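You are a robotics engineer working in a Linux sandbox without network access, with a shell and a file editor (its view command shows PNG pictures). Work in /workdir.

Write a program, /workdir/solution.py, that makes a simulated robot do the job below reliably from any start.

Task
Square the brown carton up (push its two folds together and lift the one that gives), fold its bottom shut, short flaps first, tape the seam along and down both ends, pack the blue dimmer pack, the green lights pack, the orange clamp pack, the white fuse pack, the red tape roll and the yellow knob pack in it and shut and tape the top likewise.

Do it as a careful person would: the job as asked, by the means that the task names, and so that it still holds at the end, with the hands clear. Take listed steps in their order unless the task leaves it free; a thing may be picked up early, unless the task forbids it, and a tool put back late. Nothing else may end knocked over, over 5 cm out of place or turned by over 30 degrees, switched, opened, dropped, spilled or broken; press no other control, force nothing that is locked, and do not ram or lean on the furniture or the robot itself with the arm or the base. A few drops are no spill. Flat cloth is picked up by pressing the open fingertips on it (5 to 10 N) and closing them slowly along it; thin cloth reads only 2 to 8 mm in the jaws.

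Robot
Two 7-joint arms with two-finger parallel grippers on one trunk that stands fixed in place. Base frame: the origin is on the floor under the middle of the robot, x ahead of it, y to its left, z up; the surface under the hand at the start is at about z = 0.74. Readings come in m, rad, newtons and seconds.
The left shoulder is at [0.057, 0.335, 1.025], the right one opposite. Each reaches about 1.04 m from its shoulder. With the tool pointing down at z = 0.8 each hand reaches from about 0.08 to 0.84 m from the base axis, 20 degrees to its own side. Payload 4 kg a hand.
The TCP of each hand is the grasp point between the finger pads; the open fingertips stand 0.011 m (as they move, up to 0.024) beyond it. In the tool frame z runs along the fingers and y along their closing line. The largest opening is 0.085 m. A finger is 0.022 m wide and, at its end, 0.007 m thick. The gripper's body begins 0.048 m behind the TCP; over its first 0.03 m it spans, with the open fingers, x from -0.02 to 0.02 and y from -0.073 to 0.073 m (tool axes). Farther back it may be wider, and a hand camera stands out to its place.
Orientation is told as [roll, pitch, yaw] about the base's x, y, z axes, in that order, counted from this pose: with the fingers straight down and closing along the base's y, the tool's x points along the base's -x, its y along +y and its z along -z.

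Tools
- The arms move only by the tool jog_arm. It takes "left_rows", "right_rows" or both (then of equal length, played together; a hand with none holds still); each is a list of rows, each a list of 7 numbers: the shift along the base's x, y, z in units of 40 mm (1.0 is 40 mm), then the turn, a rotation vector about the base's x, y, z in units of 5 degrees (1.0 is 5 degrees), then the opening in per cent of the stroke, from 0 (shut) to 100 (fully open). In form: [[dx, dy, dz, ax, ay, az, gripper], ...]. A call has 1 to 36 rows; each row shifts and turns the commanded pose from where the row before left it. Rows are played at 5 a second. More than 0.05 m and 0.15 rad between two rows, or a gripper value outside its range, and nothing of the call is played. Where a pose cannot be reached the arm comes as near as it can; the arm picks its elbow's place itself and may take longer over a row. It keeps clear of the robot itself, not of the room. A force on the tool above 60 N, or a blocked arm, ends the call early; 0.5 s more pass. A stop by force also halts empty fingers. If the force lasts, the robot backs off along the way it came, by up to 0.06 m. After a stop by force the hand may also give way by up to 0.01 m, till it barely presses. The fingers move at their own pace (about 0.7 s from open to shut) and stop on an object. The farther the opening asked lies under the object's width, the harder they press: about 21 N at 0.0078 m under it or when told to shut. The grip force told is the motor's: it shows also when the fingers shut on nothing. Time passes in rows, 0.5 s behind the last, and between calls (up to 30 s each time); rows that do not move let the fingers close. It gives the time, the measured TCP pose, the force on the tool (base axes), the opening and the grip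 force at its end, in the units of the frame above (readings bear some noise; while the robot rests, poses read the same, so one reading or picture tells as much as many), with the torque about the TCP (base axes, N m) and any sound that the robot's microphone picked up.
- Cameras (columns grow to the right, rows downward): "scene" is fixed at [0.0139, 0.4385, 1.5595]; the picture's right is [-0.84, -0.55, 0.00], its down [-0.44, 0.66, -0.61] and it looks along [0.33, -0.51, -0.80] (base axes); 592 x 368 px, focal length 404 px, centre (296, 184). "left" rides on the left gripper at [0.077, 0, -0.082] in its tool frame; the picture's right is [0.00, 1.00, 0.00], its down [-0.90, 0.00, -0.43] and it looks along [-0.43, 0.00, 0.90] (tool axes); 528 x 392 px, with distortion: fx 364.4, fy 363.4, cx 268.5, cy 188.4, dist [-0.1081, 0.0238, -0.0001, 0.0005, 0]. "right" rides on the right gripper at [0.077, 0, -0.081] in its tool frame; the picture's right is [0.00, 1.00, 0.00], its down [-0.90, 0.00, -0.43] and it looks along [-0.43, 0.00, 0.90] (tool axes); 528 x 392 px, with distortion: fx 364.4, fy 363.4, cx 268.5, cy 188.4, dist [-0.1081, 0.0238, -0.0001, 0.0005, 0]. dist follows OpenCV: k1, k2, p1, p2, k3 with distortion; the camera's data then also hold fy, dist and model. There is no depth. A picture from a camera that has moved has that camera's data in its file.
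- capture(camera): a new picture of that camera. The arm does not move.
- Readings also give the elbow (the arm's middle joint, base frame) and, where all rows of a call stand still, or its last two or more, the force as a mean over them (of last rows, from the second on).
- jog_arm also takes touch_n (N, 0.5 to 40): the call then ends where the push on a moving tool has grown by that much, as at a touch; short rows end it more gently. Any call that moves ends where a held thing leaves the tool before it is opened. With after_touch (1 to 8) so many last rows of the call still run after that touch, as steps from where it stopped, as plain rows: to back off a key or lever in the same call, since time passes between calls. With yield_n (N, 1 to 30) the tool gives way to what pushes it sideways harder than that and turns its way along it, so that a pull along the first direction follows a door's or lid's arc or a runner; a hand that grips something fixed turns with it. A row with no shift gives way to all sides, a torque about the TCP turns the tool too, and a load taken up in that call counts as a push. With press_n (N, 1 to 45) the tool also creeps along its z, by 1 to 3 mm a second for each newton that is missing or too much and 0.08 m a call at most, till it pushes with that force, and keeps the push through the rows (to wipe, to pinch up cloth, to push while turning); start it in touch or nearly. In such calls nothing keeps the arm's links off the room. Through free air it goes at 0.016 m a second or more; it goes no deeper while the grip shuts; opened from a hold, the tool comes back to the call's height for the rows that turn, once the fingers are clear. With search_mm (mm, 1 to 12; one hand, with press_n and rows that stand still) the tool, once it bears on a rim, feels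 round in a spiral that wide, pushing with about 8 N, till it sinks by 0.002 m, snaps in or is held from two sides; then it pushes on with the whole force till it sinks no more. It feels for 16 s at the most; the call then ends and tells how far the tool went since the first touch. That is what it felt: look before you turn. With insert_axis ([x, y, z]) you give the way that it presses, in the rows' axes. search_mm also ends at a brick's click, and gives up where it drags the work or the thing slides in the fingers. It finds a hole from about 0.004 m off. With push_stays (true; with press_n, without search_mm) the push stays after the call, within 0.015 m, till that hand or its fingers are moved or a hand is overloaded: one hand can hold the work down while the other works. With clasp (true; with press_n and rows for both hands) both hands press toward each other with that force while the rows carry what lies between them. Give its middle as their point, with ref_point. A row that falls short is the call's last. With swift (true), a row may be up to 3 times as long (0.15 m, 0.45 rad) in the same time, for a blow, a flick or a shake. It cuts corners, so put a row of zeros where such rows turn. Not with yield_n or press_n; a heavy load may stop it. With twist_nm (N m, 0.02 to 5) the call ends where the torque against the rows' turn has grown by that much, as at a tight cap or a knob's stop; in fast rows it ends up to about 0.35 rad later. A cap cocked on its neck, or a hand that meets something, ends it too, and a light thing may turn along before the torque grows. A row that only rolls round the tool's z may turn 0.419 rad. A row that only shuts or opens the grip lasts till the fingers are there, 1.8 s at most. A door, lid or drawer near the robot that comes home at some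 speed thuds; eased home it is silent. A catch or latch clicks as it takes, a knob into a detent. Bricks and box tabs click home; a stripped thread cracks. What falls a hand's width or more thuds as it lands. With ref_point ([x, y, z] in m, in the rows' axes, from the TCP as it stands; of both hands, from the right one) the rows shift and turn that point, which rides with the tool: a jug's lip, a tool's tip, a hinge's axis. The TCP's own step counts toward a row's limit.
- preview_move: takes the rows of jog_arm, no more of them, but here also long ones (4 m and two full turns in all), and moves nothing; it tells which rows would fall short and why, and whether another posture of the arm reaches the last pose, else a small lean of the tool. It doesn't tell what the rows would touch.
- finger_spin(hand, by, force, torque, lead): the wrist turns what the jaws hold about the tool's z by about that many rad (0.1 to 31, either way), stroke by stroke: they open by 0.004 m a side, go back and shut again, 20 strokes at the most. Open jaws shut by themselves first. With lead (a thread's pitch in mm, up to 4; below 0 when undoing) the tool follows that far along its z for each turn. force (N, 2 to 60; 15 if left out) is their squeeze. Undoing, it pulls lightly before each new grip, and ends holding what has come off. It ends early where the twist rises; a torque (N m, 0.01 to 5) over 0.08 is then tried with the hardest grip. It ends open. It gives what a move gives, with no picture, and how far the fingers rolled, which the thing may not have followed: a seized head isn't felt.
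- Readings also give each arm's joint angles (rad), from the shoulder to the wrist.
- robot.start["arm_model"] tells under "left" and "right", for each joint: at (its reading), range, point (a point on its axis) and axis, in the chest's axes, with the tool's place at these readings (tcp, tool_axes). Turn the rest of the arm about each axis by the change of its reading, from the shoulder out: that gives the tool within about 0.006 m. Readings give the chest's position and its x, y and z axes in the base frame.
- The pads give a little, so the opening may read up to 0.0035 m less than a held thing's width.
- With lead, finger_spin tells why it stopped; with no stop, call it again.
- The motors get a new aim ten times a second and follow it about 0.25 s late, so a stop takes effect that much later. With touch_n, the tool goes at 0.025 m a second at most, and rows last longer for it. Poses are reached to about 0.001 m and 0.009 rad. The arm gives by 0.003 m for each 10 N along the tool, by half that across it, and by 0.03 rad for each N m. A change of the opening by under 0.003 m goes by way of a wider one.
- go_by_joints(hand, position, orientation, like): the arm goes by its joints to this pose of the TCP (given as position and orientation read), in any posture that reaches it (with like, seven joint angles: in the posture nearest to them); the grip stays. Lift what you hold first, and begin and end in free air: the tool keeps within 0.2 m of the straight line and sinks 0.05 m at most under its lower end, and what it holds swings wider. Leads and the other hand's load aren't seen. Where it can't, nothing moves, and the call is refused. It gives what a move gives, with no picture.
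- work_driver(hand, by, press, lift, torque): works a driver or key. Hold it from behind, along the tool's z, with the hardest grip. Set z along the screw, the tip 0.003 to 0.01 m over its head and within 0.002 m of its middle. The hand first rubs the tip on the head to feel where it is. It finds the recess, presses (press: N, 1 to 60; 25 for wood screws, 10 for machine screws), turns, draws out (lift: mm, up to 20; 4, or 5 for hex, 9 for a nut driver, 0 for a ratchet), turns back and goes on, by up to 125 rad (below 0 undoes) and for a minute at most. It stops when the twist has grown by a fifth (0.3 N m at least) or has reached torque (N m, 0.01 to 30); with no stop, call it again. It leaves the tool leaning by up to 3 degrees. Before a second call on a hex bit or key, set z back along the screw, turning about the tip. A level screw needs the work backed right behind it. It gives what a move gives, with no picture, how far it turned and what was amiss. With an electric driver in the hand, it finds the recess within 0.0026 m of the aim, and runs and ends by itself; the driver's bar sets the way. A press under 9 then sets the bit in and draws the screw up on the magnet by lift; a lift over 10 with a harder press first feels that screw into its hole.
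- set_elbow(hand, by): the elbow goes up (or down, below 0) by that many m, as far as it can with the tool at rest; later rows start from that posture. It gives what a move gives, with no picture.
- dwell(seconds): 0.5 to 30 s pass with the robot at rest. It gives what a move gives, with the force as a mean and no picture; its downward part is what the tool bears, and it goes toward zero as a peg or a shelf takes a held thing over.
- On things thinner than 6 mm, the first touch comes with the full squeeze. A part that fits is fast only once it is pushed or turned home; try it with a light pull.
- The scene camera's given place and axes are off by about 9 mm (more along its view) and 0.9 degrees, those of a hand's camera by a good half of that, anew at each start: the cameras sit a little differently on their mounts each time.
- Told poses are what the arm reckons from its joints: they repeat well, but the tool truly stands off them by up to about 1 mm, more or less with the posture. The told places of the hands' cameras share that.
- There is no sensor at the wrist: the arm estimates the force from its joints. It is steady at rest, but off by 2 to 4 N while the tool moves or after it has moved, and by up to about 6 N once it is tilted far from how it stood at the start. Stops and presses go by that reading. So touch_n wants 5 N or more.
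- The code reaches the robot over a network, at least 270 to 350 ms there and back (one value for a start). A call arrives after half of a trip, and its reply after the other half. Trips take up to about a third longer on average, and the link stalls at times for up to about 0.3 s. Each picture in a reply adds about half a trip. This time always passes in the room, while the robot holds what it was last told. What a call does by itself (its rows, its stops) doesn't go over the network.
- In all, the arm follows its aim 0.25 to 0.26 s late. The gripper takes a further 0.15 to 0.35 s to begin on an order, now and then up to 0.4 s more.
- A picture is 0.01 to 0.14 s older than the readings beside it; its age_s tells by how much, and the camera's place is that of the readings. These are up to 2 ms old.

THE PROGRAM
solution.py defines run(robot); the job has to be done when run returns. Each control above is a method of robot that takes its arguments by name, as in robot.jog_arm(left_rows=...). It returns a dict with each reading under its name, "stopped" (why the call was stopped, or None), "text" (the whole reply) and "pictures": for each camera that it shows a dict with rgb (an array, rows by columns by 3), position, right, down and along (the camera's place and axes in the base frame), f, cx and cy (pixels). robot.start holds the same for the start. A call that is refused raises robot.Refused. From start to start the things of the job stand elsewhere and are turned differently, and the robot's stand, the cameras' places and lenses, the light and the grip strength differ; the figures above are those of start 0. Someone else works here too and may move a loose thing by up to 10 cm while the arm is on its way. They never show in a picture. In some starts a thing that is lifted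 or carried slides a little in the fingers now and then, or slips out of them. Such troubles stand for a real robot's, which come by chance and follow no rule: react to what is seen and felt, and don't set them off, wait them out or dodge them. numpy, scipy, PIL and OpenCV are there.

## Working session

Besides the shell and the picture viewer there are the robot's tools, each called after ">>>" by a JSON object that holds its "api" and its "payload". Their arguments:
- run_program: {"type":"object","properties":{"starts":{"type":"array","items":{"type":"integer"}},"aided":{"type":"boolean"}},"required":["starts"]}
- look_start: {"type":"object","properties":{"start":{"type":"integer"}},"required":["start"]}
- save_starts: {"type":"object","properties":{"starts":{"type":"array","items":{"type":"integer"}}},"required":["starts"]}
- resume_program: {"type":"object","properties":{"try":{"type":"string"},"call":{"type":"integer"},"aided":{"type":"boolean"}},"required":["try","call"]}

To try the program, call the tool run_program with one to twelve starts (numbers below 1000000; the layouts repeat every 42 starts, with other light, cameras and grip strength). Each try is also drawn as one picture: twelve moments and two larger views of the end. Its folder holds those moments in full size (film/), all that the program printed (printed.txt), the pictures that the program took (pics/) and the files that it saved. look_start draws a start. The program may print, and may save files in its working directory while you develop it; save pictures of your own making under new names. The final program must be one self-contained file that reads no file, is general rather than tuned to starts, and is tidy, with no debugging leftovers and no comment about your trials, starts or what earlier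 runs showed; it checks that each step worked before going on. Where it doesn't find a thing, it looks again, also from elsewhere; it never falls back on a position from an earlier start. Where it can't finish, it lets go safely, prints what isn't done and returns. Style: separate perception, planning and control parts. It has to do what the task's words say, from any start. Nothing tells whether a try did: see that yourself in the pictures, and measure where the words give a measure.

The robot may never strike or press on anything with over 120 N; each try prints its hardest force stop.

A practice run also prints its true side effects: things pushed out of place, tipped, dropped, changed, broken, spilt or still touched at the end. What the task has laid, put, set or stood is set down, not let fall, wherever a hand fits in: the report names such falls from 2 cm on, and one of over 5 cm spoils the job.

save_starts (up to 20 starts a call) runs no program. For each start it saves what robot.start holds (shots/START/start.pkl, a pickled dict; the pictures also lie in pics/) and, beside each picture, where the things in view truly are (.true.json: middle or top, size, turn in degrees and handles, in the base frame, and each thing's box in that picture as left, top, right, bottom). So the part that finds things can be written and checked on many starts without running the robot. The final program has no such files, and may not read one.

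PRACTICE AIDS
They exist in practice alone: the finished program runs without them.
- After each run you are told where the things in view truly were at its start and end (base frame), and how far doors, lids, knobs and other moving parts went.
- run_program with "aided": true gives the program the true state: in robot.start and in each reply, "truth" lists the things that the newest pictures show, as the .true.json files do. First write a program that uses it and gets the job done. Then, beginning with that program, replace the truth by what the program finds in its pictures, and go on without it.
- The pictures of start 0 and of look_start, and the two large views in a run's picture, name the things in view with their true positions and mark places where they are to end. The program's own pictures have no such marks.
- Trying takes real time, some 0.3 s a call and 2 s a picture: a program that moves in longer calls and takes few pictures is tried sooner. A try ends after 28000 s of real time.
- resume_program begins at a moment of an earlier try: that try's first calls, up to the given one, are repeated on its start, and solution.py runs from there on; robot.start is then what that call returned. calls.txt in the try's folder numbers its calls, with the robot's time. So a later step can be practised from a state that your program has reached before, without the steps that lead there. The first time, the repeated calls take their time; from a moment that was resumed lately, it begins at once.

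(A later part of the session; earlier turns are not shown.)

```bash
cd /workdir; cat src/b_planning.py
```

```text
# ---------------------------------------------------------------- planning

# Balls that cover the hand (x, y, z in the tool frame, radius): wrist, cameras, links, fingertips.
HAND_BALLS = np.array([
    (0, 0, -0.25, 0.046), (0, 0, -0.18, 0.046), (0, 0, -0.11, 0.046), (-0.035, 0, -0.09, 0.025),
    (0.05, 0.02, -0.17, 0.03), (0.05, -0.02, -0.17, 0.03), (0.075, 0, -0.09, 0.027),
    (0, 0.042, -0.055, 0.026), (0, -0.042, -0.055, 0.026), (0, 0.03, 0, 0.016), (0, -0.03, 0, 0.016)])
UPPER_ARM = ((0.1, 0.06), (0.25, 0.06), (0.42, 0.056), (0.6, 0.052), (0.8, 0.056), (1.0, 0.062))   # share, radius
FOREARM = ((0.25, 0.052), (0.5, 0.048), (0.75, 0.048), (1.0, 0.052))
ARM = slice(0, len(UPPER_ARM) + len(FOREARM) + 1)       # links and wrist among an arm's balls
HAND = slice(ARM.stop, None)
TIPS = slice(ARM.stop + len(HAND_BALLS) - 3, ARM.stop + len(HAND_BALLS) - 1)
NO_LOAD = np.zeros((0, 4))
BARRED = 100.0                                          # cost of a plan that can't be carried out

GOOD = 1.0                                              # cost below which no better plan is sought
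DETOUR = vec(1, 1, 0.5, 1, 0.5, 1, 0.5)                 # how far each joint may stray on a detour
SWINGS = ((0, 0, 0), (0.1, 0, 0), (0.1, 0.1, 0), (0.05, 0.04, 8), (0.16, 0.04, 30))    # lift, sink, detours tried
LOST = 0.04                                             # miss (m, rad) at which an arm has lost its path

# How a hand gets to a way's start: through the poses `lead`, then by its joints through `postures`.
Plan = namedtuple('Plan', 'cost way lead postures lead_balls work_balls')


class Way:
    """One way to do a move with one hand: named stages of poses, from free air on.

    `then` holds the ways that follow it, each after the elbow has been set anew; `goal` is where it leaves its thing.
    """

    def __init__(self, cost=0.0, then=(), goal=None, **stages):
        self.cost, self.then, self.goal = cost, then, goal
        self.stages = {name: np.reshape(poses, (-1, 4, 4)) for name, poses in stages.items()}
        self.path = np.concatenate(list(self.stages.values()))

    def __getitem__(self, stage):
        return self.stages[stage]

    def at(self, pose):
        """This way, laid out in a thing's own frame, for that thing at `pose`."""
        return Way(self.cost, [way.at(pose) for way in self.then], **{n: pose @ s for n, s in self.stages.items()})


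def placed(ways, pose):
    return {hand: [way.at(pose) for way in ways[hand]] for hand in ways}


def shortfall(value, wanted, least, scale):
    """Cost of a margin that is smaller than wanted."""
    return np.maximum(0, wanted - value) / scale + BARRED * (value < least)


def awkward(q):
    """Cost of ending in a posture from which other moves are hard to reach: shoulder wound up, wrist bent backward."""
    return 2 * np.maximum(0, np.abs(q[:, 0]) - 1.5) + 2.5 * (q[:, 5] < 0)


def wrists(path):
    return path[:, :3, 3] - 0.3095 * path[:, :3, 2]


def arm_balls(shoulder, elbow, wrist, p, R, load):
    """Balls (x, y, z, radius) that cover an arm, its hand at the places p with the axes R, and its load."""
    links = [a + (b - a) * share for a, b, link in ((shoulder, elbow, UPPER_ARM), (elbow, wrist, FOREARM))
             for share, _ in link]
    hand = np.vstack([HAND_BALLS, load])
    centres = np.concatenate([np.stack(links, 1), p[:, None] + hand[:, :3] @ R.transpose(0, 2, 1)], 1)
    radii = np.concatenate([[r for _, r in UPPER_ARM + FOREARM], hand[:, 3]])
    return np.concatenate([centres, np.broadcast_to(radii[:, None], (len(p), len(radii), 1))], 2)


class Chain:
    """Kinematics of one arm, for many joint vectors at once."""

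    def __init__(self, model, chest):
        self.home = np.array(model['at'])
        self.limits = np.array(model['range'])
        self.points = np.array(model['point']) + chest
        self.axes = np.array([unit(np.array(a)) for a in model['axis']])
        u, _, vt = np.linalg.svd(np.array(model['tool_axes']).T)
        self.tool = frame(np.array(model['tcp']) + chest, u @ vt)
        self.skew = np.array([np.cross(np.eye(3), a) for a in self.axes])
        self.shoulder = self.points[1]
        self.upper, self.fore = norm(self.points[3] - self.points[1]), norm(self.points[5] - self.points[3])

    def forward(self, q):
        """Tool places, tool axes, joint places and joint axes."""
        d = (q - self.home)[..., None, None]
        turns = np.eye(3) + np.sin(d) * self.skew + (1 - np.cos(d)) * (self.skew @ self.skew)
        R, t = np.broadcast_to(np.eye(3), (len(q), 3, 3)), np.zeros((len(q), 3))
        joints, axes = np.empty((2, len(q), 7, 3))
        for i in range(7):
            joints[:, i], axes[:, i] = R @ self.points[i] + t, R @ self.axes[i]
            R = R @ turns[:, i]
            t = joints[:, i] - R @ self.points[i]
        return R @ place(self.tool) + t, R @ self.tool[:3, :3], joints, axes

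    def step(self, q, goal, damping=1e-5):
        """One least-squares step toward the goal, and the miss before it."""
        p, R, joints, axes = self.forward(q)
        J = np.concatenate([np.cross(axes, p[:, None] - joints), axes], 2)
        miss = np.hstack([place(goal) - p, Rotation.from_matrix(goal[:3, :3] @ R.transpose(0, 2, 1)).as_rotvec()])
        dq = (J @ np.linalg.solve(J.transpose(0, 2, 1) @ J + damping * np.eye(6), miss[..., None]))[..., 0]
        return q + dq / np.maximum(1, 2 * np.abs(dq).max(1, keepdims=True)), np.abs(miss).max(1)

    def margin(self, q):
        return np.minimum(q - self.limits[:, 0], self.limits[:, 1] - q).min(-1)

    def reaches(self, path):
        """A quick test: does the wrist stay within the arm's span?"""
        span = norm(wrists(np.asarray(path)) - self.shoulder, axis=1)
        return span.min() > 0.252 and span.max() < 0.728

    def elbows(self, path, swivels):
        """Where the elbow is along the path, turned from its highest place by each of the swivels."""
        line = wrists(path) - self.shoulder
        span = norm(line, axis=1, keepdims=True)
        line = line / span
        up = EZ - line * line[:, 2:]
        up /= norm(up, axis=1, keepdims=True)
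        foot = (self.upper ** 2 - self.fore ** 2 + span ** 2) / (2 * span)
        out = cos(swivels)[:, None, None] * up + sin(swivels)[:, None, None] * np.cross(line, up)
        return self.shoulder + line * foot + out * np.sqrt(self.upper ** 2 - foot ** 2)

    def elbow_choices(self, q, pose):
        """For each posture, those that come of raising or lowering the elbow with the tool at rest; and by how much."""
        way = np.repeat((1, -1), len(q))[:, None]
        postures = [np.vstack([q, q])]
        for _ in range(12):
            p, _, joints, axes = self.forward(postures[-1])
            free = np.linalg.svd(np.concatenate([np.cross(axes, p[:, None] - joints), axes], 2))[0][:, :, -1]
            rise = (np.cross(axes[:, :3], joints[:, 3:4] - joints[:, :3])[..., 2] * free[:, :3]).sum(1, keepdims=True)
            moved = self.step(postures[-1] + 0.16 * way * np.sign(rise) * free, pose)[0]
            postures.append(np.where((self.margin(moved)[:, None] > 0.08) & (np.abs(rise) > 0.012), moved, postures[-1]))
        postures = np.concatenate(np.split(np.stack(postures, 1)[:, ::2], 2), 1)
        heights = self.forward(postures.reshape(-1, 7))[2][:, 3, 2].reshape(len(q), -1)
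        return postures, heights - heights[:, :1]

    def postures(self, goal, tries=120):
        q = np.random.default_rng(0).uniform(*self.limits.T, (tries, 7))
        for i in range(20):
            q, miss = self.step(q, goal, 1e-3 if i < 15 else 1e-5)
        q = wrap(q, 2 * np.pi)
        return q[(miss < 1e-3) & (self.margin(q) > 0.06)]

    def track(self, q, path):
        """Joint angles along the path from each start q, as the arm's own control finds them."""
        course, worst = [], np.zeros(len(q))
        for goal in path:
            q, _ = self.step(q, goal)
            q, miss = self.step(q, goal)
            course.append(q)
            worst = np.maximum(worst, miss)
        return np.stack(course, 1), worst

    def balls(self, q, load=NO_LOAD):
        """Balls (x, y, z, radius) that cover the arm and its load; q may have any leading shape."""
        p, R, joints, _ = self.forward(q.reshape(-1, 7))
        balls = arm_balls(joints[:, 1], joints[:, 3], joints[:, 5], p, R, load)
        return balls.reshape(*q.shape[:-1], -1, 4)


def ball_gap(a, b):
    """Smallest gap between two sets of balls (last but one axis)."""
    d = norm(a[..., :, None, :3] - b[..., None, :, :3], axis=-1) - a[..., :, None, 3] - b[..., None, :, 3]
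    return d.min((-1, -2))


def apart(a, b):
    """Cost of two arms coming so near to each other."""
    return shortfall(np.min(ball_gap(a, b)), 0.045, 0.008, 0.025)


class Room:
    """What the arms must keep clear of: the robot's stand, the table, the wall, the unseen air above, named blocks."""

    def __init__(self):
        self.front_x, self.wall_y = 0.2, -0.68
        self.blocks = {}

    def put(self, name, pose, size):
        self.blocks[name] = inverse(pose), np.asarray(size) / 2

    def drop(self, name):
        self.blocks.pop(name, None)

    def gap(self, balls, but=()):
        p = balls[..., :3]
        x, y, z = np.moveaxis(p, -1, 0)
        gaps = [y - self.wall_y, np.hypot(x + 0.05, y) - 0.04, np.maximum(0.6 - x, 1.45 - z),
                np.hypot(np.hypot(x - 0.06, np.abs(y) - 0.33), np.maximum(z - 0.96, 0)) - 0.05]
        if 'table' not in but:
            gaps.append(z - TABLE_Z)
        for name, (into, half) in self.blocks.items():
            if name not in but:
                out = np.abs(apply(into, p)) - half
                gaps.append(norm(np.maximum(out, 0), axis=-1) + np.minimum(out.max(-1), 0))
        return np.minimum.reduce(gaps) - balls[..., 3]


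class Planner:
    """Chooses among ways to do a move, and finds the postures and approaches for it."""

    def __init__(self, start, room):
        self.room = room
        self.chains = {h: Chain(start['arm_model'][h], np.array(start['chest position'])) for h in HANDS}

    def margins(self, balls, joint_margin, touches):
        """What has to stay large along a course: (margin, wanted, least, scale of its cost)."""
        hand = (0.035, 0.008, 0.02) if touches is None else (0.015, -0.004, 0.015)
        return [(self.room.gap(balls[:, :, 2:ARM.stop]).min(2), 0.06, 0.015, 0.03),
                (self.room.gap(balls[:, :, HAND], touches or ()).min(2), *hand),
                (ball_gap(balls[:, :, :len(UPPER_ARM)], balls[:, :, HAND]), 0.05, 0.015, 0.02),
                (joint_margin, 0.25, 0.05, 0.12)]

    def rate(self, hand, course, load, touches=None):
        """Cost of each joint course, and its balls.

        `touches` names what the hand works on. Without it the course leads through the air,
        and it is enough that no margin gets smaller than it is at the course's ends.
        """
        chain = self.chains[hand]
        balls = chain.balls(course, load)
        margins = self.margins(balls, chain.margin(course), touches)
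        if touches is None:
            ends = [np.minimum(m[:, 0], np.maximum(m[:, -1], 0)) for m, *_ in margins]
            margins = [(m, np.minimum(wanted, end), np.minimum(least, end - 0.15 * scale), scale)
                       for end, (m, wanted, least, scale) in zip(ends, margins)]
        cost = sum(shortfall(m.min(1), *limits) for m, *limits in margins)
        if course.shape[1] > 1:
            cost += shortfall(-np.abs(np.diff(course, axis=1)).max((1, 2)), -0.3, -0.9, 0.15)
        return cost, balls

    def rate_work(self, hand, q, way, path, load, touches):
        """Cost of doing a way, whose fine path is given, from each posture q; and the balls along that path."""
        chain = self.chains[hand]
        course, miss = chain.track(q, path)
        cost, balls = self.rate(hand, course, load, touches)
        cost += way.cost + BARRED * (miss > LOST) + awkward(course[:, -1])
        if way.then:
            cost[np.argsort(cost)[10:]] = BARRED
            hopeful = cost < BARRED
            q = course[hopeful, -1]
            for sequel in way.then if hopeful.any() else ():
                more, _, q = self.rate_sequel(hand, q, sequel, load, touches)
                cost[hopeful] += more
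        return cost, balls

    def rate_sequel(self, hand, q, way, load, touches):
        """For each posture: the cost of a way after the best change of the elbow's height, that change, the last posture."""
        chain = self.chains[hand]
        postures, rises = chain.elbow_choices(q, way.path[0])
        course, miss = chain.track(postures.reshape(-1, 7), refine(way.path)[0])
        cost = (self.rate(hand, course, load, touches)[0] + BARRED * (miss > LOST)).reshape(rises.shape) + np.abs(rises)
        best = np.arange(len(q)), cost.argmin(1)
        return cost[best], rises[best], course[:, -1].reshape(postures.shape)[best]

    def ease(self, hand, way, load, touches):
        """A quick guess at a way's cost, for an arm that has the best of a few elbow places at each pose."""
        chain, path = self.chains[hand], np.concatenate([part.path for part in (way, *way.then)])
        if not chain.reaches(path):
            return BARRED
        swivels = np.arange(-40, 61, 20) * -SIDE[hand]
        elbow, poses = chain.elbows(path, swivels).reshape(-1, 3), np.tile(path, (len(swivels), 1, 1))
        wrist = wrists(poses)
        balls = arm_balls(chain.shoulder, elbow, wrist, poses[:, :3, 3], poses[:, :3, :3], load)
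        bend = np.arccos(np.clip(((wrist - elbow) * poses[:, :3, 2]).sum(1) / chain.fore, -1, 1))
        spare = np.minimum(chain.limits[5, 1] - bend, 8 * (0.735 - norm(wrist - chain.shoulder, axis=1)))
        cost = sum(shortfall(m, *limits) for m, *limits in self.margins(balls[:, None], spare[:, None], touches))
        return way.cost + (cost.reshape(len(swivels), -1) + np.abs(swivels)[:, None] / 400).min(0).max()

    def ease_of(self, ways, touches, load=NO_LOAD):
        """The same for a move: each hand takes its easiest way."""
        return sum(min(self.ease(hand, way, load, touches) for way in ways[hand]) for hand in ways)

    def rate_pair(self, ways, touches, loads):
        """Cost of a two-handed move from the best postures, however these are reached."""
        fine, options = iter(refine(*(way.path for h in HANDS for way in ways[h]))), []
        for h in HANDS:
            starts = [(self.chains[h].postures(path[0]), way, path) for way, path in zip(ways[h], fine) if self.chains[h].reaches(path)]
            rated = [self.rate_work(h, *start, loads[h], touches) for start in starts if len(start[0])]
            if not rated:
                return BARRED
            options.append([np.concatenate([part[i][np.argsort(part[0])[:4]] for part in rated]) for i in (0, 1)])
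        (left, left_balls), (right, right_balls) = options
        return min(a + b + apart(A, B) for a, A in zip(left, left_balls) for b, B in zip(right, right_balls))

    def squeeze(self, poses, touches):
        """Cost of how near a hand comes to things at these poses."""
        balls = np.concatenate([np.column_stack([apply(pose, HAND_BALLS[:, :3]), HAND_BALLS[:, 3]]) for pose in poses])
        return shortfall(self.room.gap(balls, touches).min(), 0.02, -0.006, 0.012)

    def leads(self, hand, start, goal):
        """Ways through the air from one pose to another: straight, over, or back toward the arm's own side."""
        twist = np.degrees(turn_between(start, goal)[2])
        home = vec(0.42, 0.22 * SIDE[hand], 1.1)
        for extra in (0, -360 * np.sign(twist)) if abs(twist) > 80 else (0,):
            for lift, pull in ((0, 0), (0.09, 0), (0.05, 0.45)):
                vias = [blend(start, goal, share) for share in (0.25, 0.5, 0.75)]
                yield [frame(place(M) + EZ * lift + (home - place(M)) * pull, rz(extra * (i + 1) / 4) @ M[:3, :3])
                       for i, M in enumerate(vias)] + [goal] if extra or lift else [goal]

    def direct_plans(self, hand, q0, start, way, path, load, touches):
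        """Plans that go through the air to the start of a fine path in the posture the arm has."""
        chain, found = self.chains[hand], []
        for lead in self.leads(hand, start, path[0]):
            fine, = refine([start] + lead)
            if chain.reaches(fine[1:]):
                course, miss = chain.track(q0[None], fine)
                lead_cost, lead_balls = self.rate(hand, course, load)
                if miss[0] > LOST or lead_cost[0] > BARRED:
                    continue
                work_cost, work_balls = self.rate_work(hand, course[:, -1], way, path, load, touches)
                cost = lead_cost[0] + work_cost[0] + 0.012 * len(fine)
                found.append(Plan(cost, way, lead, [], lead_balls[0], work_balls[0]))
                if cost < GOOD:
                    break
        return found

    def swung_plans(self, hand, q0, start, way, path, load, touches):
        """Plans that swing the arm by its joints into another posture for the path, if need be by a detour."""
        chain, found = self.chains[hand], []
        postures = chain.postures(path[0])
        if not len(postures):
            return found
        work_cost, work_balls = self.rate_work(hand, postures, way, path, load, touches)
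        work_cost += 0.3 + 0.25 * np.abs(postures - q0).max(1)
        keep = np.array([i for i in np.argsort(work_cost)[:12] if work_cost[i] < BARRED], int)
        for lift, sink, detours in SWINGS if len(keep) else ():
            up, down = refine([start, raised(start, lift)])[0], refine([path[0], raised(path[0], sink)])[0]
            (before, miss_up), (after, miss_down) = chain.track(q0[None], up), chain.track(postures[keep], down)
            i, after, miss_down = (np.repeat(a, max(detours, 1), 0) for a in (keep, after, miss_down))
            first, last = np.repeat(before[:, -1:], len(i), 0), after[:, -1:]
            via = (first + last) / 2 + np.random.default_rng(0).normal(0, 0.45 * bool(detours), first.shape) * DETOUR
            swings = [a + (b - a) * np.linspace(0, 1, 12)[:, None] for a, b in ((first, via), (via, last))]
            course = np.concatenate([np.repeat(before, len(i), 0), *swings, after[:, ::-1]], 1)
            cost, balls = self.rate(hand, course, load)
            cost += work_cost[i] + BARRED * (np.maximum(miss_up, miss_down) > LOST) + lift + sink + 0.5 * bool(detours)
            found += [Plan(cost[j], way, up[-1:] if lift else [], [via[j, 0], last[j, 0]] if detours else [last[j, 0]],
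                           balls[j], work_balls[i[j]]) for j in np.argsort(cost)[:6]]
            if cost.min() < (BARRED if detours else work_cost.min() + 0.4):
                break
        return found

    def choose(self, arms, ways, touches):
        """The best of the ways for one hand or both: (cost, [(hand, plan), ...] in the order to approach)."""
        ways = {h: [way for way in ways[h] if self.chains[h].reaches(way.path)] for h in ways}
        if not all(ways.values()):
            return BARRED, None
        fine = iter(refine(*(way.path for h in ways for way in ways[h])))
        ways = {h: [(way, next(fine)) for way in ways[h]] for h in ways}
        now = {h: self.chains[h].balls(arms.joints(h), arms.load[h]) for h in HANDS}
        plans, best = {h: [] for h in ways}, (BARRED, None)

        for search in (self.direct_plans, self.swung_plans):
            for h in ways:
                for way, path in ways[h]:
                    found = search(h, arms.joints(h), arms.aim[h], way, path, arms.load[h], touches)
                    plans[h] += [plan for plan in sorted(found, key=lambda plan: plan.cost)[:6] if plan.cost < BARRED]
                plans[h] = sorted(plans[h], key=lambda plan: plan.cost)[:16]
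            for chosen in itertools.product(*plans.values()):
                cost = sum(plan.cost for plan in chosen)
                for order in itertools.permutations(zip(ways, chosen)) if cost < best[0] else ():
                    (first, a), (_, b) = order[0], order[-1]
                    clash = apart(a.lead_balls, now[OTHER[first]])
                    if len(order) == 2:
                        clash += apart(b.lead_balls, a.work_balls[0]) + apart(a.work_balls, b.work_balls)
                    else:
                        clash += apart(a.work_balls, now[OTHER[first]])
                    if cost + clash < best[0]:
                        best = (cost + clash, order)
            if best[0] < GOOD * len(ways):
                break
        return best
```

```bash
cd /workdir; cat src/d_control.py; cat dev/stub.py; cat src/z_debug.py; cat dev/cam.py dev/pics.py dev/looks.py
```

```text
# ---------------------------------------------------------------- control

class Arms:
    """The two arms: queues rows for them, plays the rows and keeps the latest readings."""

    ROW_TIME = 0.2
    ROWS_A_CALL = 36

    def __init__(self, robot, planner):
        self.robot, self.planner, self.read = robot, planner, robot.start
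        self.aim = {h: self.pose(h) for h in HANDS}         # where the queued rows end
        self.opening = {h: STROKE for h in HANDS}
        self.load = {h: NO_LOAD for h in HANDS}
        self.queue, self.heard = [], []

    def call(self, name, **arguments):
        reply = getattr(self.robot, name)(**arguments)
        for sounds in re.findall(r'heard: (.*)', reply['text']):
            self.heard += sounds.split(', ')
        if 'left_position' in reply:
            self.read = reply
        return reply

    def pose(self, hand):
        turn = Rotation.from_euler('xyz', self.read[hand + '_orientation']).as_matrix()
        return frame(self.read[hand + '_position'], turn @ DOWN)

    def joints(self, hand):
        return np.array(self.read[hand + '_joint angles'])

    def force(self, hand):
        return np.array(self.read[hand + '_ft_force'])

    def width(self, hand):
        return self.read[hand + '_width']

    def picture(self, camera):
        return self.call('capture', camera=camera)['pictures'][camera]

    def add(self, paths, speed=0.24, turn=0.74, opening=None):
        """Queue a path (or one pose) for each of the hands named, to be played together."""
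        self.opening.update(opening or {})
        paths = {h: np.reshape(path, (-1, 4, 4)) for h, path in paths.items()}
        for i in range(max(map(len, paths.values()))):
            goal = {h: path[min(i, len(path) - 1)] for h, path in paths.items()}
            n = max(pieces(self.aim[h], goal[h], speed * self.ROW_TIME, turn * self.ROW_TIME) for h in goal)
            for j in range(n):
                poses = {h: blend(self.aim[h], goal[h], (j + 1) / n) for h in goal}
                self.queue.append((dict(self.aim) if j == 0 else {**self.queue[-1][0], **self.queue[-1][1]},
                                   poses, dict(self.opening)))
            self.aim.update(goal)
        return self

    def follow(self, ways, stage, speed=0.24, turn=0.74, opening=None):
        """Queue one stage of each hand's way; with `opening`, all these hands take it."""
        return self.add({h: way[stage] for h, way in ways.items()}, speed, turn,
                        None if opening is None else dict.fromkeys(ways, opening))

    def pause(self, hands, rows, opening=None):
        """Queue rows that stand still."""
        return self.add({h: [self.aim[h]] * rows for h in hands}, opening=None if opening is None else dict.fromkeys(hands, opening))

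    def play(self, carrying=False, **options):
        """Play the queue. Returns why it ended early (a touch, a lost load), or None."""
        queue, self.queue = self.queue, []
        while queue:
            part, queue = queue[:self.ROWS_A_CALL], queue[self.ROWS_A_CALL:]
            hands = [h for h in HANDS if any(h in poses for _, poses, _ in part)]
            rows = {h + '_rows': [self.row(before[h], poses.get(h, before[h]), opening[h])
                                  for before, poses, opening in part] for h in hands}
            stop = self.call('jog_arm', **rows, **options)['stopped']
            if not stop:
                continue
            goal, row = dict(self.aim), re.search(r'row (\d+)', stop)
            self.aim = {h: self.pose(h) for h in HANDS}
            if 'left the tool' in stop and not carrying and row:
                left_over = part[int(row.group(1)) - 1:] + queue
                before, poses, opening = left_over[0]
                self.add({**before, **poses}, opening=opening)
                queue, self.queue = self.queue + left_over[1:], []
                self.aim, self.opening = goal, dict(left_over[-1][2])
            elif 'left the tool' in stop or ('touch_n' in options and 'touch' in stop):
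                return stop
            else:
                raise Trouble('an arm was stopped: ' + stop)
        return None

    @staticmethod
    def row(before, after, opening):
        step, turn = (place(after) - place(before)) / 0.04, np.degrees(turn_between(before, after)) / 5
        return [*map(float, step), *map(float, turn), float(np.clip(100 * opening / STROKE, 0, 100))]

    def move(self, paths, speed=0.24, turn=0.74, opening=None, **options):
        return self.add(paths, speed, turn, opening).play(**options)

    def swing(self, hand, postures):
        """Go straight through joint space to each of the postures. Returns whether the robot let it."""
        self.play()
        for goal in postures:
            start = self.joints(hand)
            steps = np.linspace(start, goal, int(np.abs(goal - start).max() / 1.1) + 2)
            for before, q in zip(steps, steps[1:]):
                if not (self.go_to(hand, q) or self.go_to(hand, (before + q) / 2) and self.go_to(hand, q)):
                    return False
        return True

    def go_to(self, hand, q):
        p, R, _, _ = self.planner.chains[hand].forward(q[None])
        angles = Rotation.from_matrix(R[0] @ DOWN).as_euler('xyz')
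        try:
            stop = self.call('go_by_joints', hand=hand, position=p[0].tolist(), orientation=angles.tolist(), like=q.tolist())['stopped']
        except self.robot.Refused:
            return False
        self.aim[hand] = self.pose(hand)
        if stop:
            raise Trouble('an arm was stopped: ' + stop)
        return True

    def set_elbow_for(self, hand, way, touches):
        """With the tool at rest, put the elbow where it is best for a way that goes on from here."""
        self.play()
        cost, rise, _ = self.planner.rate_sequel(hand, self.joints(hand)[None], way, self.load[hand], touches)
        say('elbow', cost, rise)
        if abs(rise[0]) > 0.003:
            self.call('set_elbow', hand=hand, by=float(rise[0]))

    def approach(self, moves, touches=(), opening=None):
        """Choose among moves, and among their ways, and go to the start. Returns each hand's way, or None."""
        self.play()
        cost, order = BARRED, None
        for move in moves if isinstance(moves, list) else [moves]:
            cost, order = min((cost, order), self.planner.choose(self, move, touches), key=lambda pair: pair[0])
            if cost < GOOD * len(move):
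                break
        if order is None:
            return None
        plans = dict(order)
        if opening is not None:
            self.opening.update({h: opening[h] if isinstance(opening, dict) else opening for h in plans})
        if len(order) == 2 and not any(plan.postures for plan in plans.values()) and \
                ball_gap(plans['left'].lead_balls[:, None], plans['right'].lead_balls).min() > 0.04:
            self.add({h: refine([self.aim[h]] + plan.lead, step=0.047, turn=0.146)[0][1:] for h, plan in order})
        else:
            for hand, plan in order:
                if plan.lead:
                    self.add({hand: plan.lead})
                if plan.postures:
                    if not self.swing(hand, plan.postures):
                        return None
                    self.add({hand: plan.way.path[0]})
        self.play()
        self.aim.update({h: self.pose(h) for h in plans})
        return {h: plan.way for h, plan in order}


# ---- truth-based stand-in for the perception
Bench = namedtuple('Bench', 'front_x wall_y leaflet things')
def shear_of(T):
    W = [t for n, t in T.items() if n in ('brown carton left wall', 'brown carton right wall', 'brown carton back wall')]
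    if not W: return 2
    t = max(W, key=lambda t: t['at']); return 180 - t['now'] if 'back' in t['name'] else t['now']
def true_pose(thing, near, T=None):
    T = T or TRUTH
    if thing.name == 'carton':
        parts = {n[13:]: t for n, t in T.items() if n.startswith('brown carton') and n.endswith('flap')}
        if not parts: c = T['brown carton']; return frame((*c['centre'][:2], TABLE_Z), rz(c['yaw'] + 90))
        newest = max(t['at'] for t in parts.values()); parts = {n: t for n, t in parts.items() if t['at'] >= newest - (2 if thing is not FLAT or near is not None else 99)}
        lw = shear_of(T); P, Y = [], []
        for n, t in parts.items():
            wall, end = n.split()[:2]; a, p = vec(*t['axis']), vec(*t['pivot']); e = 1 if end == 'top' else -1
            if thing in (FLAT, LYING):
                if p[2] > 0.76 and thing is FLAT: return None
                if thing is LYING and wall in ('left', 'right'): continue
                y = a * e * (1 if wall in ('back', 'left') else -1); yaw = atan2(y[1], y[0]) - 90
                ly = {'front': 0, 'back': -0.14 * cos(lw), 'left': 0.0305, 'right': -0.17}[wall]
                P.append(p - rz(yaw) @ vec(e * (RIM - CARD * (wall in ('left', 'right'))), ly, 0)); Y.append(yaw)
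            else:
                if abs(a[2]) > 0.1: return None
                inward = np.cross(a, EZ * np.sign(p[2] - TABLE_Z + thing.low[2])); long = wall in ('front', 'back')
                along = a * 0; s = cos(lw) * 0.07
                P.append(p + unit(inward) * (0.0718 * sin(lw) if long else 0.1018))
                if long: Y.append(yaw_of(near) + wrap(atan2(a[1], a[0]) - yaw_of(near), 180))
        if not Y: return None
        p, yaw = np.mean(P, 0), np.mean(Y)
        if thing is FLAT: return frame((*p[:2], TABLE_Z), rz(yaw))
        if thing is LYING: return frame((*p[:2], TABLE_Z), rz(yaw)) @ frame((0, -0.07 * cos(lw), WIDTH / 2 + CARD), rz(90) @ rx(-90)) if lw > 60 else None
        pv = {n.split()[0]: vec(*t['pivot']) for n, t in parts.items()}
        for a, b in (('left', 'right'), ('front', 'back')):
            if a in pv and b in pv: p = (pv[a] + pv[b]) / 2
        return frame((*p[:2], TABLE_Z - thing.low[2]), rz(yaw))
    if thing is GUN:
        g = T['blue tape gun']; return frame(g['centre'], rz(g['yaw'])) @ frame((0.1415, -0.0505, 0))
    t = T[thing.name]
    if thing is GOODS_BOARD: return frame((*t['centre'][:2], TABLE_Z), rz(t['yaw'] + 90))
    return frame(t['centre'], rz(t['yaw']))
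def truth_name(thing): return {'carton': 'brown carton', 'tape gun': 'blue tape gun'}.get(thing.name, thing.name)
def state_name(thing): return [k for k, v in globals().items() if v is thing and k.isupper()][0] if thing not in GOODS else thing.name
class Eyes:
    def __init__(s, start): pass
    def view(s, camera, picture): return (SPY.n, camera)
    def log(s, kind, views, **k):
        if not SPY.mock:
            with open('looks.pkl', 'ab') as f: pickle.dump(dict(kind=kind, views=views, n=SPY.n, truth=dict(TRUTH), read={a: b for a, b in SPY.last.items() if a not in ('pictures', 'truth')}, **k), f)
    def fresh(s, name, views):
        def seen(): return max([t['at'] for n, t in TRUTH.items() if n.startswith(name) and (n.endswith('flap') or name != 'brown carton')], default=-1) >= views[0][0]
        if not SPY.mock and not seen(): SPY.capture(camera='scene')
        return SPY.mock or seen()
    def bench(s, views):
        s.log('bench', views); T = TRUTH
        if 'blue tape gun' not in T and not SPY.mock: say('no gun')
        if any(n not in T for n in ('goods board', *(g.name for g in GOODS))): return None
        c = (T['carton leaflet']['centre'][:2] - vec(0.66, -0.195)) if 'carton leaflet' in T else vec(*T['goods board']['centre'][:2]) - (0.39, 0.14)
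        dx, dy = np.round(c / 0.05) * 0.05
        L = T.get('carton leaflet', dict(centre=(0.66 + dx, -0.195 + dy), yaw=-90))
        T.setdefault('blue tape gun', dict(centre=(0.41 + dx, -0.525 + dy, 0.769), yaw=0, at=-1))
        say('bench', dx, dy)
        return Bench(0.2 + dx, -0.725 + dy, frame((*L['centre'][:2], TABLE_Z), rz(L['yaw'] + 90)) @ frame((-0.097, 0, 0)), [(t, true_pose(t, None)) for t in (FLAT, GUN, GOODS_BOARD, *GOODS)])
    def find(s, thing, views, near, kind='find'):
        if SPY.mock: return near
        ok = s.fresh(truth_name(thing), views); s.log(kind, views, thing=state_name(thing), near=near, fresh=ok)
        pose = true_pose(thing, near) if ok else None
        if pose is None: say(kind, state_name(thing), 'NOT SEEN' if not ok else ('WRONG STATE', TRUTH[truth_name(thing)]))
        elif kind == 'find' or offset(pose, near) > 0.003: say(kind, state_name(thing), place(pose).round(3), '%.0f' % yaw_of(pose), 'off', ((place(pose) - place(near)) * 1000).round(0), '%.0f' % wrap(yaw_of(pose) - yaw_of(near)), flaps() if thing.name == 'carton' else '')
        return pose
    def is_at(s, thing, views, near):
        pose = s.find(thing, views, near, 'is_at')
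        return pose is None or offset(pose, near) < 0.006
    def grip(s, view, hand):
        if SPY.mock: return GUN_GRIP
        s.fresh('blue tape gun', [view]); s.log('grip', [view])
        G = hand @ inverse(GUN_GRIP); g = TRUTH['blue tape gun']
        c = apply(inverse(G), g['centre']); h = apply(inverse(G), g['handles'][0])
        a = atan2(h[2] - c[2], c[0] - h[0]); m = (c + h) / 2
        out = inverse(frame([m[0], 0, m[2]], ry(a)) @ frame([0.1885, 0, 0])) @ GUN_GRIP
        say('in hand', place(out).round(4), 'tau %.1f' % np.degrees(np.arcsin(out[0, 2])), 'y', c[1].round(4), h[1].round(4))
        return out
    def tape(s, view, box): s.log('tape', [view], near=box)
    def held(s, good, view): s.log('held', [view], thing=good.name)
    def packed(s, good, view, box):
        if SPY.mock: return
        s.log('packed', [view], thing=good.name, near=box); t = TRUTH[good.name]
        say('packed', good.name, (apply(inverse(box), t['centre']) * 1000).round(0), '%.0f' % wrap(t['yaw'] - yaw_of(box), 180), t['tilt'])

# ---------------------------------------------------------------- debugging (not in the final program)
import sys, traceback, pickle, time, os
np.set_printoptions(precision=4, suppress=True, linewidth=170)
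TRUTH = {}
class Spy:
    def __init__(s, robot):
        s.r = robot; s.n = 0; s.mock = type(robot).__name__ == 'Mock'; s.start = dict(robot.start); s.Refused = robot.Refused; s.last = s.start
        if 'arm_model' not in s.start:
            s.start['arm_model'] = pickle.load(open('/workdir/shots/19/start.pkl', 'rb'))['arm_model']
        s.note(robot.start)
    def note(s, r):
        for t in r.get('truth') or []: TRUTH[t['name']] = dict(t, at=s.n)
    def __getattr__(s, name):
        def f(**k):
            try: r = getattr(s.r, name)(**k)
            except s.Refused as e:
                s.n += 1; say('REFUSED', name, e, {a: np.round(b, 2) for a, b in k.items() if a in ('like', 'position')}, np.round(s.last[k.get('hand', 'left') + '_joint angles'], 2)); raise
            s.n += 1; s.note(r)
            if 'left_position' in r:
                s.last = r
                if not s.mock:
                    with open('log.txt', 'a') as fh: fh.write(repr((s.n, name, k, {a: b for a, b in r.items() if a not in ('text', 'pictures', 'truth')})) + '\n')
                extra = [l for l in r['text'].split('\n') if not l.startswith(('t:', 'left_', 'right_', 'chest', 'left joints', 'right joints', 'hardest', 'stops so', 'heard: rip', 'right hand out of reach, approached as far as the arm can: row 1'))]
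                if extra or r['stopped']: print(f'  [{s.n}] TEXT', [e[:150] for e in extra] or r['stopped'])
            return r
        return f
SPY = None
def say(*a): print(f"[{SPY.n} {SPY.last['t']:.0f}s]", *a)
def flaps(): return ' '.join(f"{''.join(w[0] for w in n.split()[2:])}={x['now']:.0f}" for n, x in sorted(TRUTH.items()) if n.startswith('brown') and 'now' in x and abs(x['now']) > 2.5 and n.split()[2:] not in (['back', 'wall'], ['right', 'wall']))
def report(arms, tag=''):
    if SPY.mock: return
    def state(h):
        e = (place(arms.pose(h)) - place(arms.aim[h])) * 1000
        return f"{h[0].upper()} F{arms.force(h).round(0)} e{e.round(0)} w{arms.width(h)*1000:.1f}"
    say(tag, state('left'), state('right'))
def save(i, job):
    if SPY.mock: return
    arms = job.arms; arms.play()
    pickle.dump(dict(n=SPY.n, step=i, aim=arms.aim, opening=arms.opening, load=arms.load, room=job.room.__dict__, truth=TRUTH, poses=job.poses, carton=state_name(job.carton), grip=job.grip,
                     eyes=job.eyes.__dict__), open(f'ck_{i}.pkl', 'wb'))
def load(job):
    d = pickle.load(open(open('/workdir/resume.txt').read().strip(), 'rb')); arms = job.arms
    SPY.n = d['n']; arms.aim, arms.opening, arms.load = d['aim'], d['opening'], d['load']
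    job.room.__dict__.update(d['room']); job.poses = d['poses']; job.carton = globals()[d['carton']]; job.grip = d['grip']; job.eyes.__dict__.update(d['eyes'])
    for k, v in d['truth'].items(): TRUTH.setdefault(k, v)
    return d['step']
def main(robot):
    job = Job(robot); first = load(job) if robot.start['t'] > 1 else 0
    last = int(open('/workdir/last.txt').read()) if os.path.exists('/workdir/last.txt') else 99
    for i, (name, step) in list(enumerate(job.steps()))[first:last + 1]:
        save(i, job); say('STEP', i, name, 'call', SPY.n); step()
    say('DONE')
def run(robot):
    global SPY
    out = sys.stdout
    if type(robot).__name__ != 'Mock': sys.stdout = open('out.txt', 'w', buffering=1)
    SPY = Spy(robot)
    try: main(SPY)
    except Exception: say('FAILED', traceback.format_exc()[-700:] if not isinstance(sys.exc_info()[1], Trouble) else (sys.exc_info()[1], [f.name for f in traceback.extract_tb(sys.exc_info()[2])][2:]))
    sys.stdout = out
def why(pl, hand, path, load, touches):
    ch = pl.chains[hand]; path, = refine(path)
    span = norm([apply(M, (0, 0, -0.3095)) - ch.shoulder for M in path], axis=1)
    s = f'{hand} span {span.min():.2f}-{span.max():.2f}'
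    q = ch.postures(path[0])
    if not len(q): return s + ' no posture'
    c, miss = ch.track(q, path); cost, b = pl.rate(hand, c, load, touches); cost += BARRED * (miss > LOST); i = cost.argmin(); b = b[i]
    hg = pl.room.gap(b[:, HAND], touches); mg = np.minimum(c[i] - ch.limits[:, 0], ch.limits[:, 1] - c[i])
    return s + ' cost %.1f arm %.3f hand %.3f@%s own %.3f margin %.2f@%s jump %.2f miss %.3f n %d/%d' % (cost[i], pl.room.gap(b[:, 2:ARM.stop]).min(), hg.min(), tuple(map(int, np.unravel_index(hg.argmin(), hg.shape))), ball_gap(b[:, :len(UPPER_ARM)], b[:, HAND]).min(), mg.min(), tuple(map(int, np.unravel_index(mg.argmin(), mg.shape))), np.abs(np.diff(c[i], axis=0)).max() if len(path) > 1 else 0, miss[i], (cost < 100).sum(), len(path))
_choose = Planner.choose
def _spy_choose(self, arms, ways, touches):
    t = time.time(); best = _choose(self, arms, ways, touches)
    caller = [f.name for f in traceback.extract_stack() if f.name not in ('approach', '_spy_choose', 'reach_for', '<lambda>')][-2:]
    if best[0] > float(os.environ.get('SHOW', 2.5)) * len(ways): say('  plan', *caller, '%.1fs' % (time.time() - t), 'cost %.1f' % best[0], [(h[0], '%.1f' % p.cost, [w is p.way for w in ways[h]].index(True), len(p.lead), len(p.postures)) for h, p in best[1] or ()])
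    if best[1] is None and os.environ.get('WHY'):
        for h in ways:
            for i, w in enumerate(ways[h][:30]): print('     ', i, why(self, h, w.path, arms.load[h], touches))
    return best
Planner.choose = _spy_choose
_rate = Planner.rate
def _spy_rate(self, hand, course, load, touches=None):
    cost, b = _rate(self, hand, course, load, touches)
    if os.environ.get('LEAD') and touches is None:
        ch = self.chains[hand]; i = cost.argmin(); hg = self.room.gap(b[i][:, HAND]); ag = self.room.gap(b[i][:, 2:ARM.stop]); own = ball_gap(b[i][:, :len(UPPER_ARM)], b[i][:, HAND])
        print('      lead', hand, len(course), 'cost %.1f arm %.3f@%s hand %.3f@%s own %.3f@%d margin %.2f jump %.2f' % (cost[i], ag.min(), np.unravel_index(ag.argmin(), ag.shape)[0], hg.min(), tuple(map(int, np.unravel_index(hg.argmin(), hg.shape))), own.min(), own.argmin(), ch.margin(course[i]).min(), np.abs(np.diff(course[i], axis=0)).max()))
    return cost, b
Planner.rate = _spy_rate
_easiest = Job.easiest
def _spy_easiest(self, thing, spots, costs, count=1):
    t = time.time(); best = _easiest(self, thing, spots, costs, count); p = best[0]
    say('  spot', traceback.extract_stack()[-2].name, '%.1fs' % (time.time() - t), place(p)[:2].round(3), '%.0f' % yaw_of(p), '%.1f' % self.clearance(thing, p), np.round(list(costs(p)), 1))
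    return best
Job.easiest = _spy_easiest
import json,cv2,numpy as np
class Cam:
    def __init__(s,f):
        d=json.load(open(f[:-4]+'.json')); s.d=d; s.im=cv2.imread(f)
        s.p=np.array(d['position']); s.R=np.array([d['right'],d['down'],d['along']]).T
        s.K=np.array([[d['f'],0,d['cx']],[0,d.get('fy',d['f']),d['cy']],[0,0,1]]); s.D=np.array(d.get('dist',[0]*5),float)
    def ray(s,u,v):
        x=cv2.undistortPoints(np.array([[[u,v]]],float),s.K,s.D)[0,0]
        r=s.R@np.array([x[0],x[1],1]); return r/np.linalg.norm(r)
    def onz(s,u,v,z):
        r=s.ray(u,v); return s.p+r*(z-s.p[2])/r[2]
    def proj(s,P):
        P=(np.atleast_2d(P)-s.p)@s.R
        return cv2.projectPoints(P.reshape(-1,1,3),np.zeros(3),np.zeros(3),s.K,s.D)[0][:,0]
    def plane(s,o,ex,ey,w,h,res):
        a,b=np.meshgrid(np.arange(int(w/res))*res,np.arange(int(h/res))*res)
        P=np.array(o)+a[...,None]*np.array(ex)+b[...,None]*np.array(ey)
        uv=s.proj(P.reshape(-1,3)).reshape(*a.shape,2).astype(np.float32)
        return cv2.remap(s.im,uv[...,0],uv[...,1],cv2.INTER_CUBIC)
def tri(obs):
    A=np.zeros((3,3));b=np.zeros(3)
    for c,u,v in obs:
        r=c.ray(u,v);M=np.eye(3)-np.outer(r,r);A+=M;b+=M@c.p
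    return np.linalg.solve(A,b)
"""map look records to picture files"""
import glob,os,sys
sys.path.insert(0,'/workdir/dev'); from looks import looks
def files(run):
    """call number -> picture file, by order"""
    calls=[l.split() for l in open(f'/workdir/runs/{run}/calls.txt') if l[0].isdigit()]
    caps=[int(c[0]) for c in calls if c[-1]=='capture']
    F=[f for f in sorted(glob.glob(f'/workdir/runs/{run}/pics/*.png'),key=lambda f:int(os.path.basename(f).split('_')[0])) if not os.path.basename(f).startswith('000')]
    return caps,F
if __name__=='__main__':
    caps,F=files(sys.argv[1]); print(len(caps),len(F)); m=dict(zip(caps,F))
    for d in looks(sys.argv[1]): print(d['n'],d['kind'],d.get('thing'),[os.path.basename(m.get(n,'?')) for n,c in d['views']],d['views'])
import pickle
def looks(run):
    f=open(f'/workdir/runs/{run}/looks.pkl','rb'); L=[]
    while True:
        try: L.append(pickle.load(f))
        except EOFError: return L
```

```bash
cd /workdir; python3 dev/pics.py 049_start19; cat tmp/mont.py; cat shots/19/*.true.json 2>/dev/null | head -c 300; ls shots/19 shots/19/pics
```

```text
77 77
7 bench None ['006_left.png', '007_right.png', '009_scene.png'] [(5, 'left'), (6, 'right'), (7, 'scene')]
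9 find FLAT ['012_left.png'] [(9, 'left')]
12 is_at FLAT ['015_left.png', '016_right.png'] [(11, 'left'), (12, 'right')]
23 find LYING ['031_right.png'] [(23, 'right')]
30 is_at LYING ['039_left.png', '040_right.png'] [(29, 'left'), (30, 'right')]
38 find TUBE ['051_right.png'] [(38, 'right')]
40 is_at TUBE ['054_right.png'] [(40, 'right')]
48 find TUBE ['064_left.png'] [(48, 'left')]
50 find TUBE ['067_left.png'] [(50, 'left')]
52 is_at TUBE ['069_right.png'] [(52, 'right')]
58 find TUBE ['076_left.png'] [(58, 'left')]
65 is_at TUBE ['084_right.png', '085_left.png'] [(64, 'right'), (65, 'left')]
69 find TUBE ['090_left.png'] [(69, 'left')]
75 is_at TUBE ['096_right.png', '097_left.png'] [(74, 'right'), (75, 'left')]
80 find BOTTOM_FOLDED ['104_left.png'] [(80, 'left')]
82 find GUN ['106_right.png'] [(82, 'right')]
84 is_at GUN ['108_right.png'] [(84, 'right')]
90 grip None ['115_right.png'] [(90, 'right')]
92 find BOTTOM_FOLDED ['117_left.png'] [(92, 'left')]
97 grip None ['123_right.png'] [(97, 'right')]
108 grip None ['136_right.png'] [(108, 'right')]
117 grip None ['146_right.png'] [(117, 'right')]
122 find BOTTOM_TAPED ['152_left.png'] [(122, 'left')]
124 tape None ['154_left.png'] [(124, 'left')]
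128 tape None ['159_right.png'] [(128, 'right')]
138 is_at BOTTOM_TAPED ['169_left.png', '170_right.png'] [(137, 'left'), (138, 'right')]
145 find OPEN ['178_left.png'] [(145, 'left')]
147 is_at OPEN ['181_left.png'] [(147, 'left')]
153 find OPEN ['187_left.png'] [(153, 'left')]
155 is_at OPEN ['190_left.png'] [(155, 'left')]
161 find OPEN ['196_left.png'] [(161, 'left')]
163 is_at blue dimmer pack ['198_left.png'] [(163, 'left')]
167 held blue dimmer pack ['203_left.png'] [(167, 'left')]
171 packed blue dimmer pack ['207_left.png'] [(171, 'left')]
173 is_at green lights pack ['209_left.png'] [(173, 'left')]
177 held green lights pack ['213_left.png'] [(177, 'left')]
181 packed green lights pack ['218_left.png'] [(181, 'left')]
183 is_at orange clamp pack ['220_left.png'] [(183, 'left')]
187 held orange clamp pack ['224_left.png'] [(187, 'left')]
191 packed orange clamp pack ['229_left.png'] [(191, 'left')]
193 is_at white fuse pack ['231_left.png'] [(193, 'left')]
197 held white fuse pack ['235_left.png'] [(197, 'left')]
201 packed white fuse pack ['239_left.png'] [(201, 'left')]
203 is_at red tape roll ['241_left.png'] [(203, 'left')]
207 held red tape roll ['246_left.png'] [(207, 'left')]
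211 packed red tape roll ['250_left.png'] [(211, 'left')]
213 is_at yellow knob pack ['252_left.png'] [(213, 'left')]
217 held yellow knob pack ['256_left.png'] [(217, 'left')]
221 packed yellow knob pack ['261_left.png'] [(221, 'left')]
229 is_at OPEN ['268_left.png', '269_right.png'] [(228, 'left'), (229, 'right')]
231 find OPEN ['271_left.png'] [(231, 'left')]
234 is_at OPEN ['273_left.png', '274_right.png'] [(233, 'left'), (234, 'right')]
239 is_at OPEN ['280_left.png'] [(239, 'left')]
241 find OPEN ['282_left.png'] [(241, 'left')]
243 is_at OPEN ['284_left.png'] [(243, 'left')]
252 find TOP_FOLDED ['294_left.png'] [(252, 'left')]
254 find GUN ['296_right.png'] [(254, 'right')]
256 is_at GUN ['298_right.png'] [(256, 'right')]
262 grip None ['305_right.png'] [(262, 'right')]
264 find TOP_FOLDED ['307_left.png'] [(264, 'left')]
269 grip None ['312_right.png'] [(269, 'right')]
282 grip None ['326_right.png'] [(282, 'right')]
292 grip None ['337_right.png'] [(292, 'right')]
297 find TOP_TAPED ['342_left.png'] [(297, 'left')]
299 tape None ['344_left.png'] [(299, 'left')]
301 tape None ['346_right.png'] [(301, 'right')]
import sys,cv2,numpy as np
# usage: mont.py out cols scale files...
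out,cols,sc=sys.argv[1],int(sys.argv[2]),float(sys.argv[3])
ims=[]
for f in sys.argv[4:]:
    im=cv2.imread(f); im=cv2.resize(im,None,fx=sc,fy=sc,interpolation=cv2.INTER_CUBIC if sc>1 else cv2.INTER_AREA)
    cv2.putText(im,f.split('/')[-1][:-4],(4,16),0,0.55,(0,255,255),1,cv2.LINE_AA); ims.append(im)
H=max(i.shape[0] for i in ims);W=max(i.shape[1] for i in ims)
ims=[cv2.copyMakeBorder(i,0,H-i.shape[0],0,W-i.shape[1],0) for i in ims]
while len(ims)%cols: ims.append(np.zeros_like(ims[0]))
cv2.imwrite(out,np.vstack([np.hstack(ims[i:i+cols]) for i in range(0,len(ims),cols)]))
shots/19:
pics
start.pkl

shots/19/pics:
000_left.json
000_left.png
000_left.true.json
000_right.json
000_right.png
000_right.true.json
000_scene.json
000_scene.png
000_scene.true.json
```

View /workdir/start0/pics/000_scene.png

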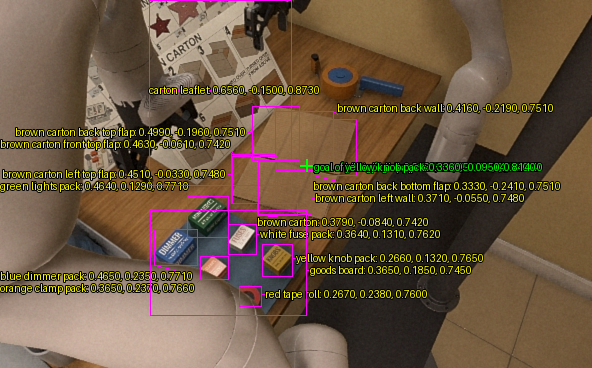

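```bash
cd /workdir; P=runs/049_start19/pics; python3 tmp/mont.py tmp/m.png 3 1 $P/006_left.png $P/007_right.png $P/009_scene.png $P/012_left.png $P/015_left.png $P/016_right.png $P/031_right.png $P/039_left.png $P/040_right.png
```

```text
(no output)
```

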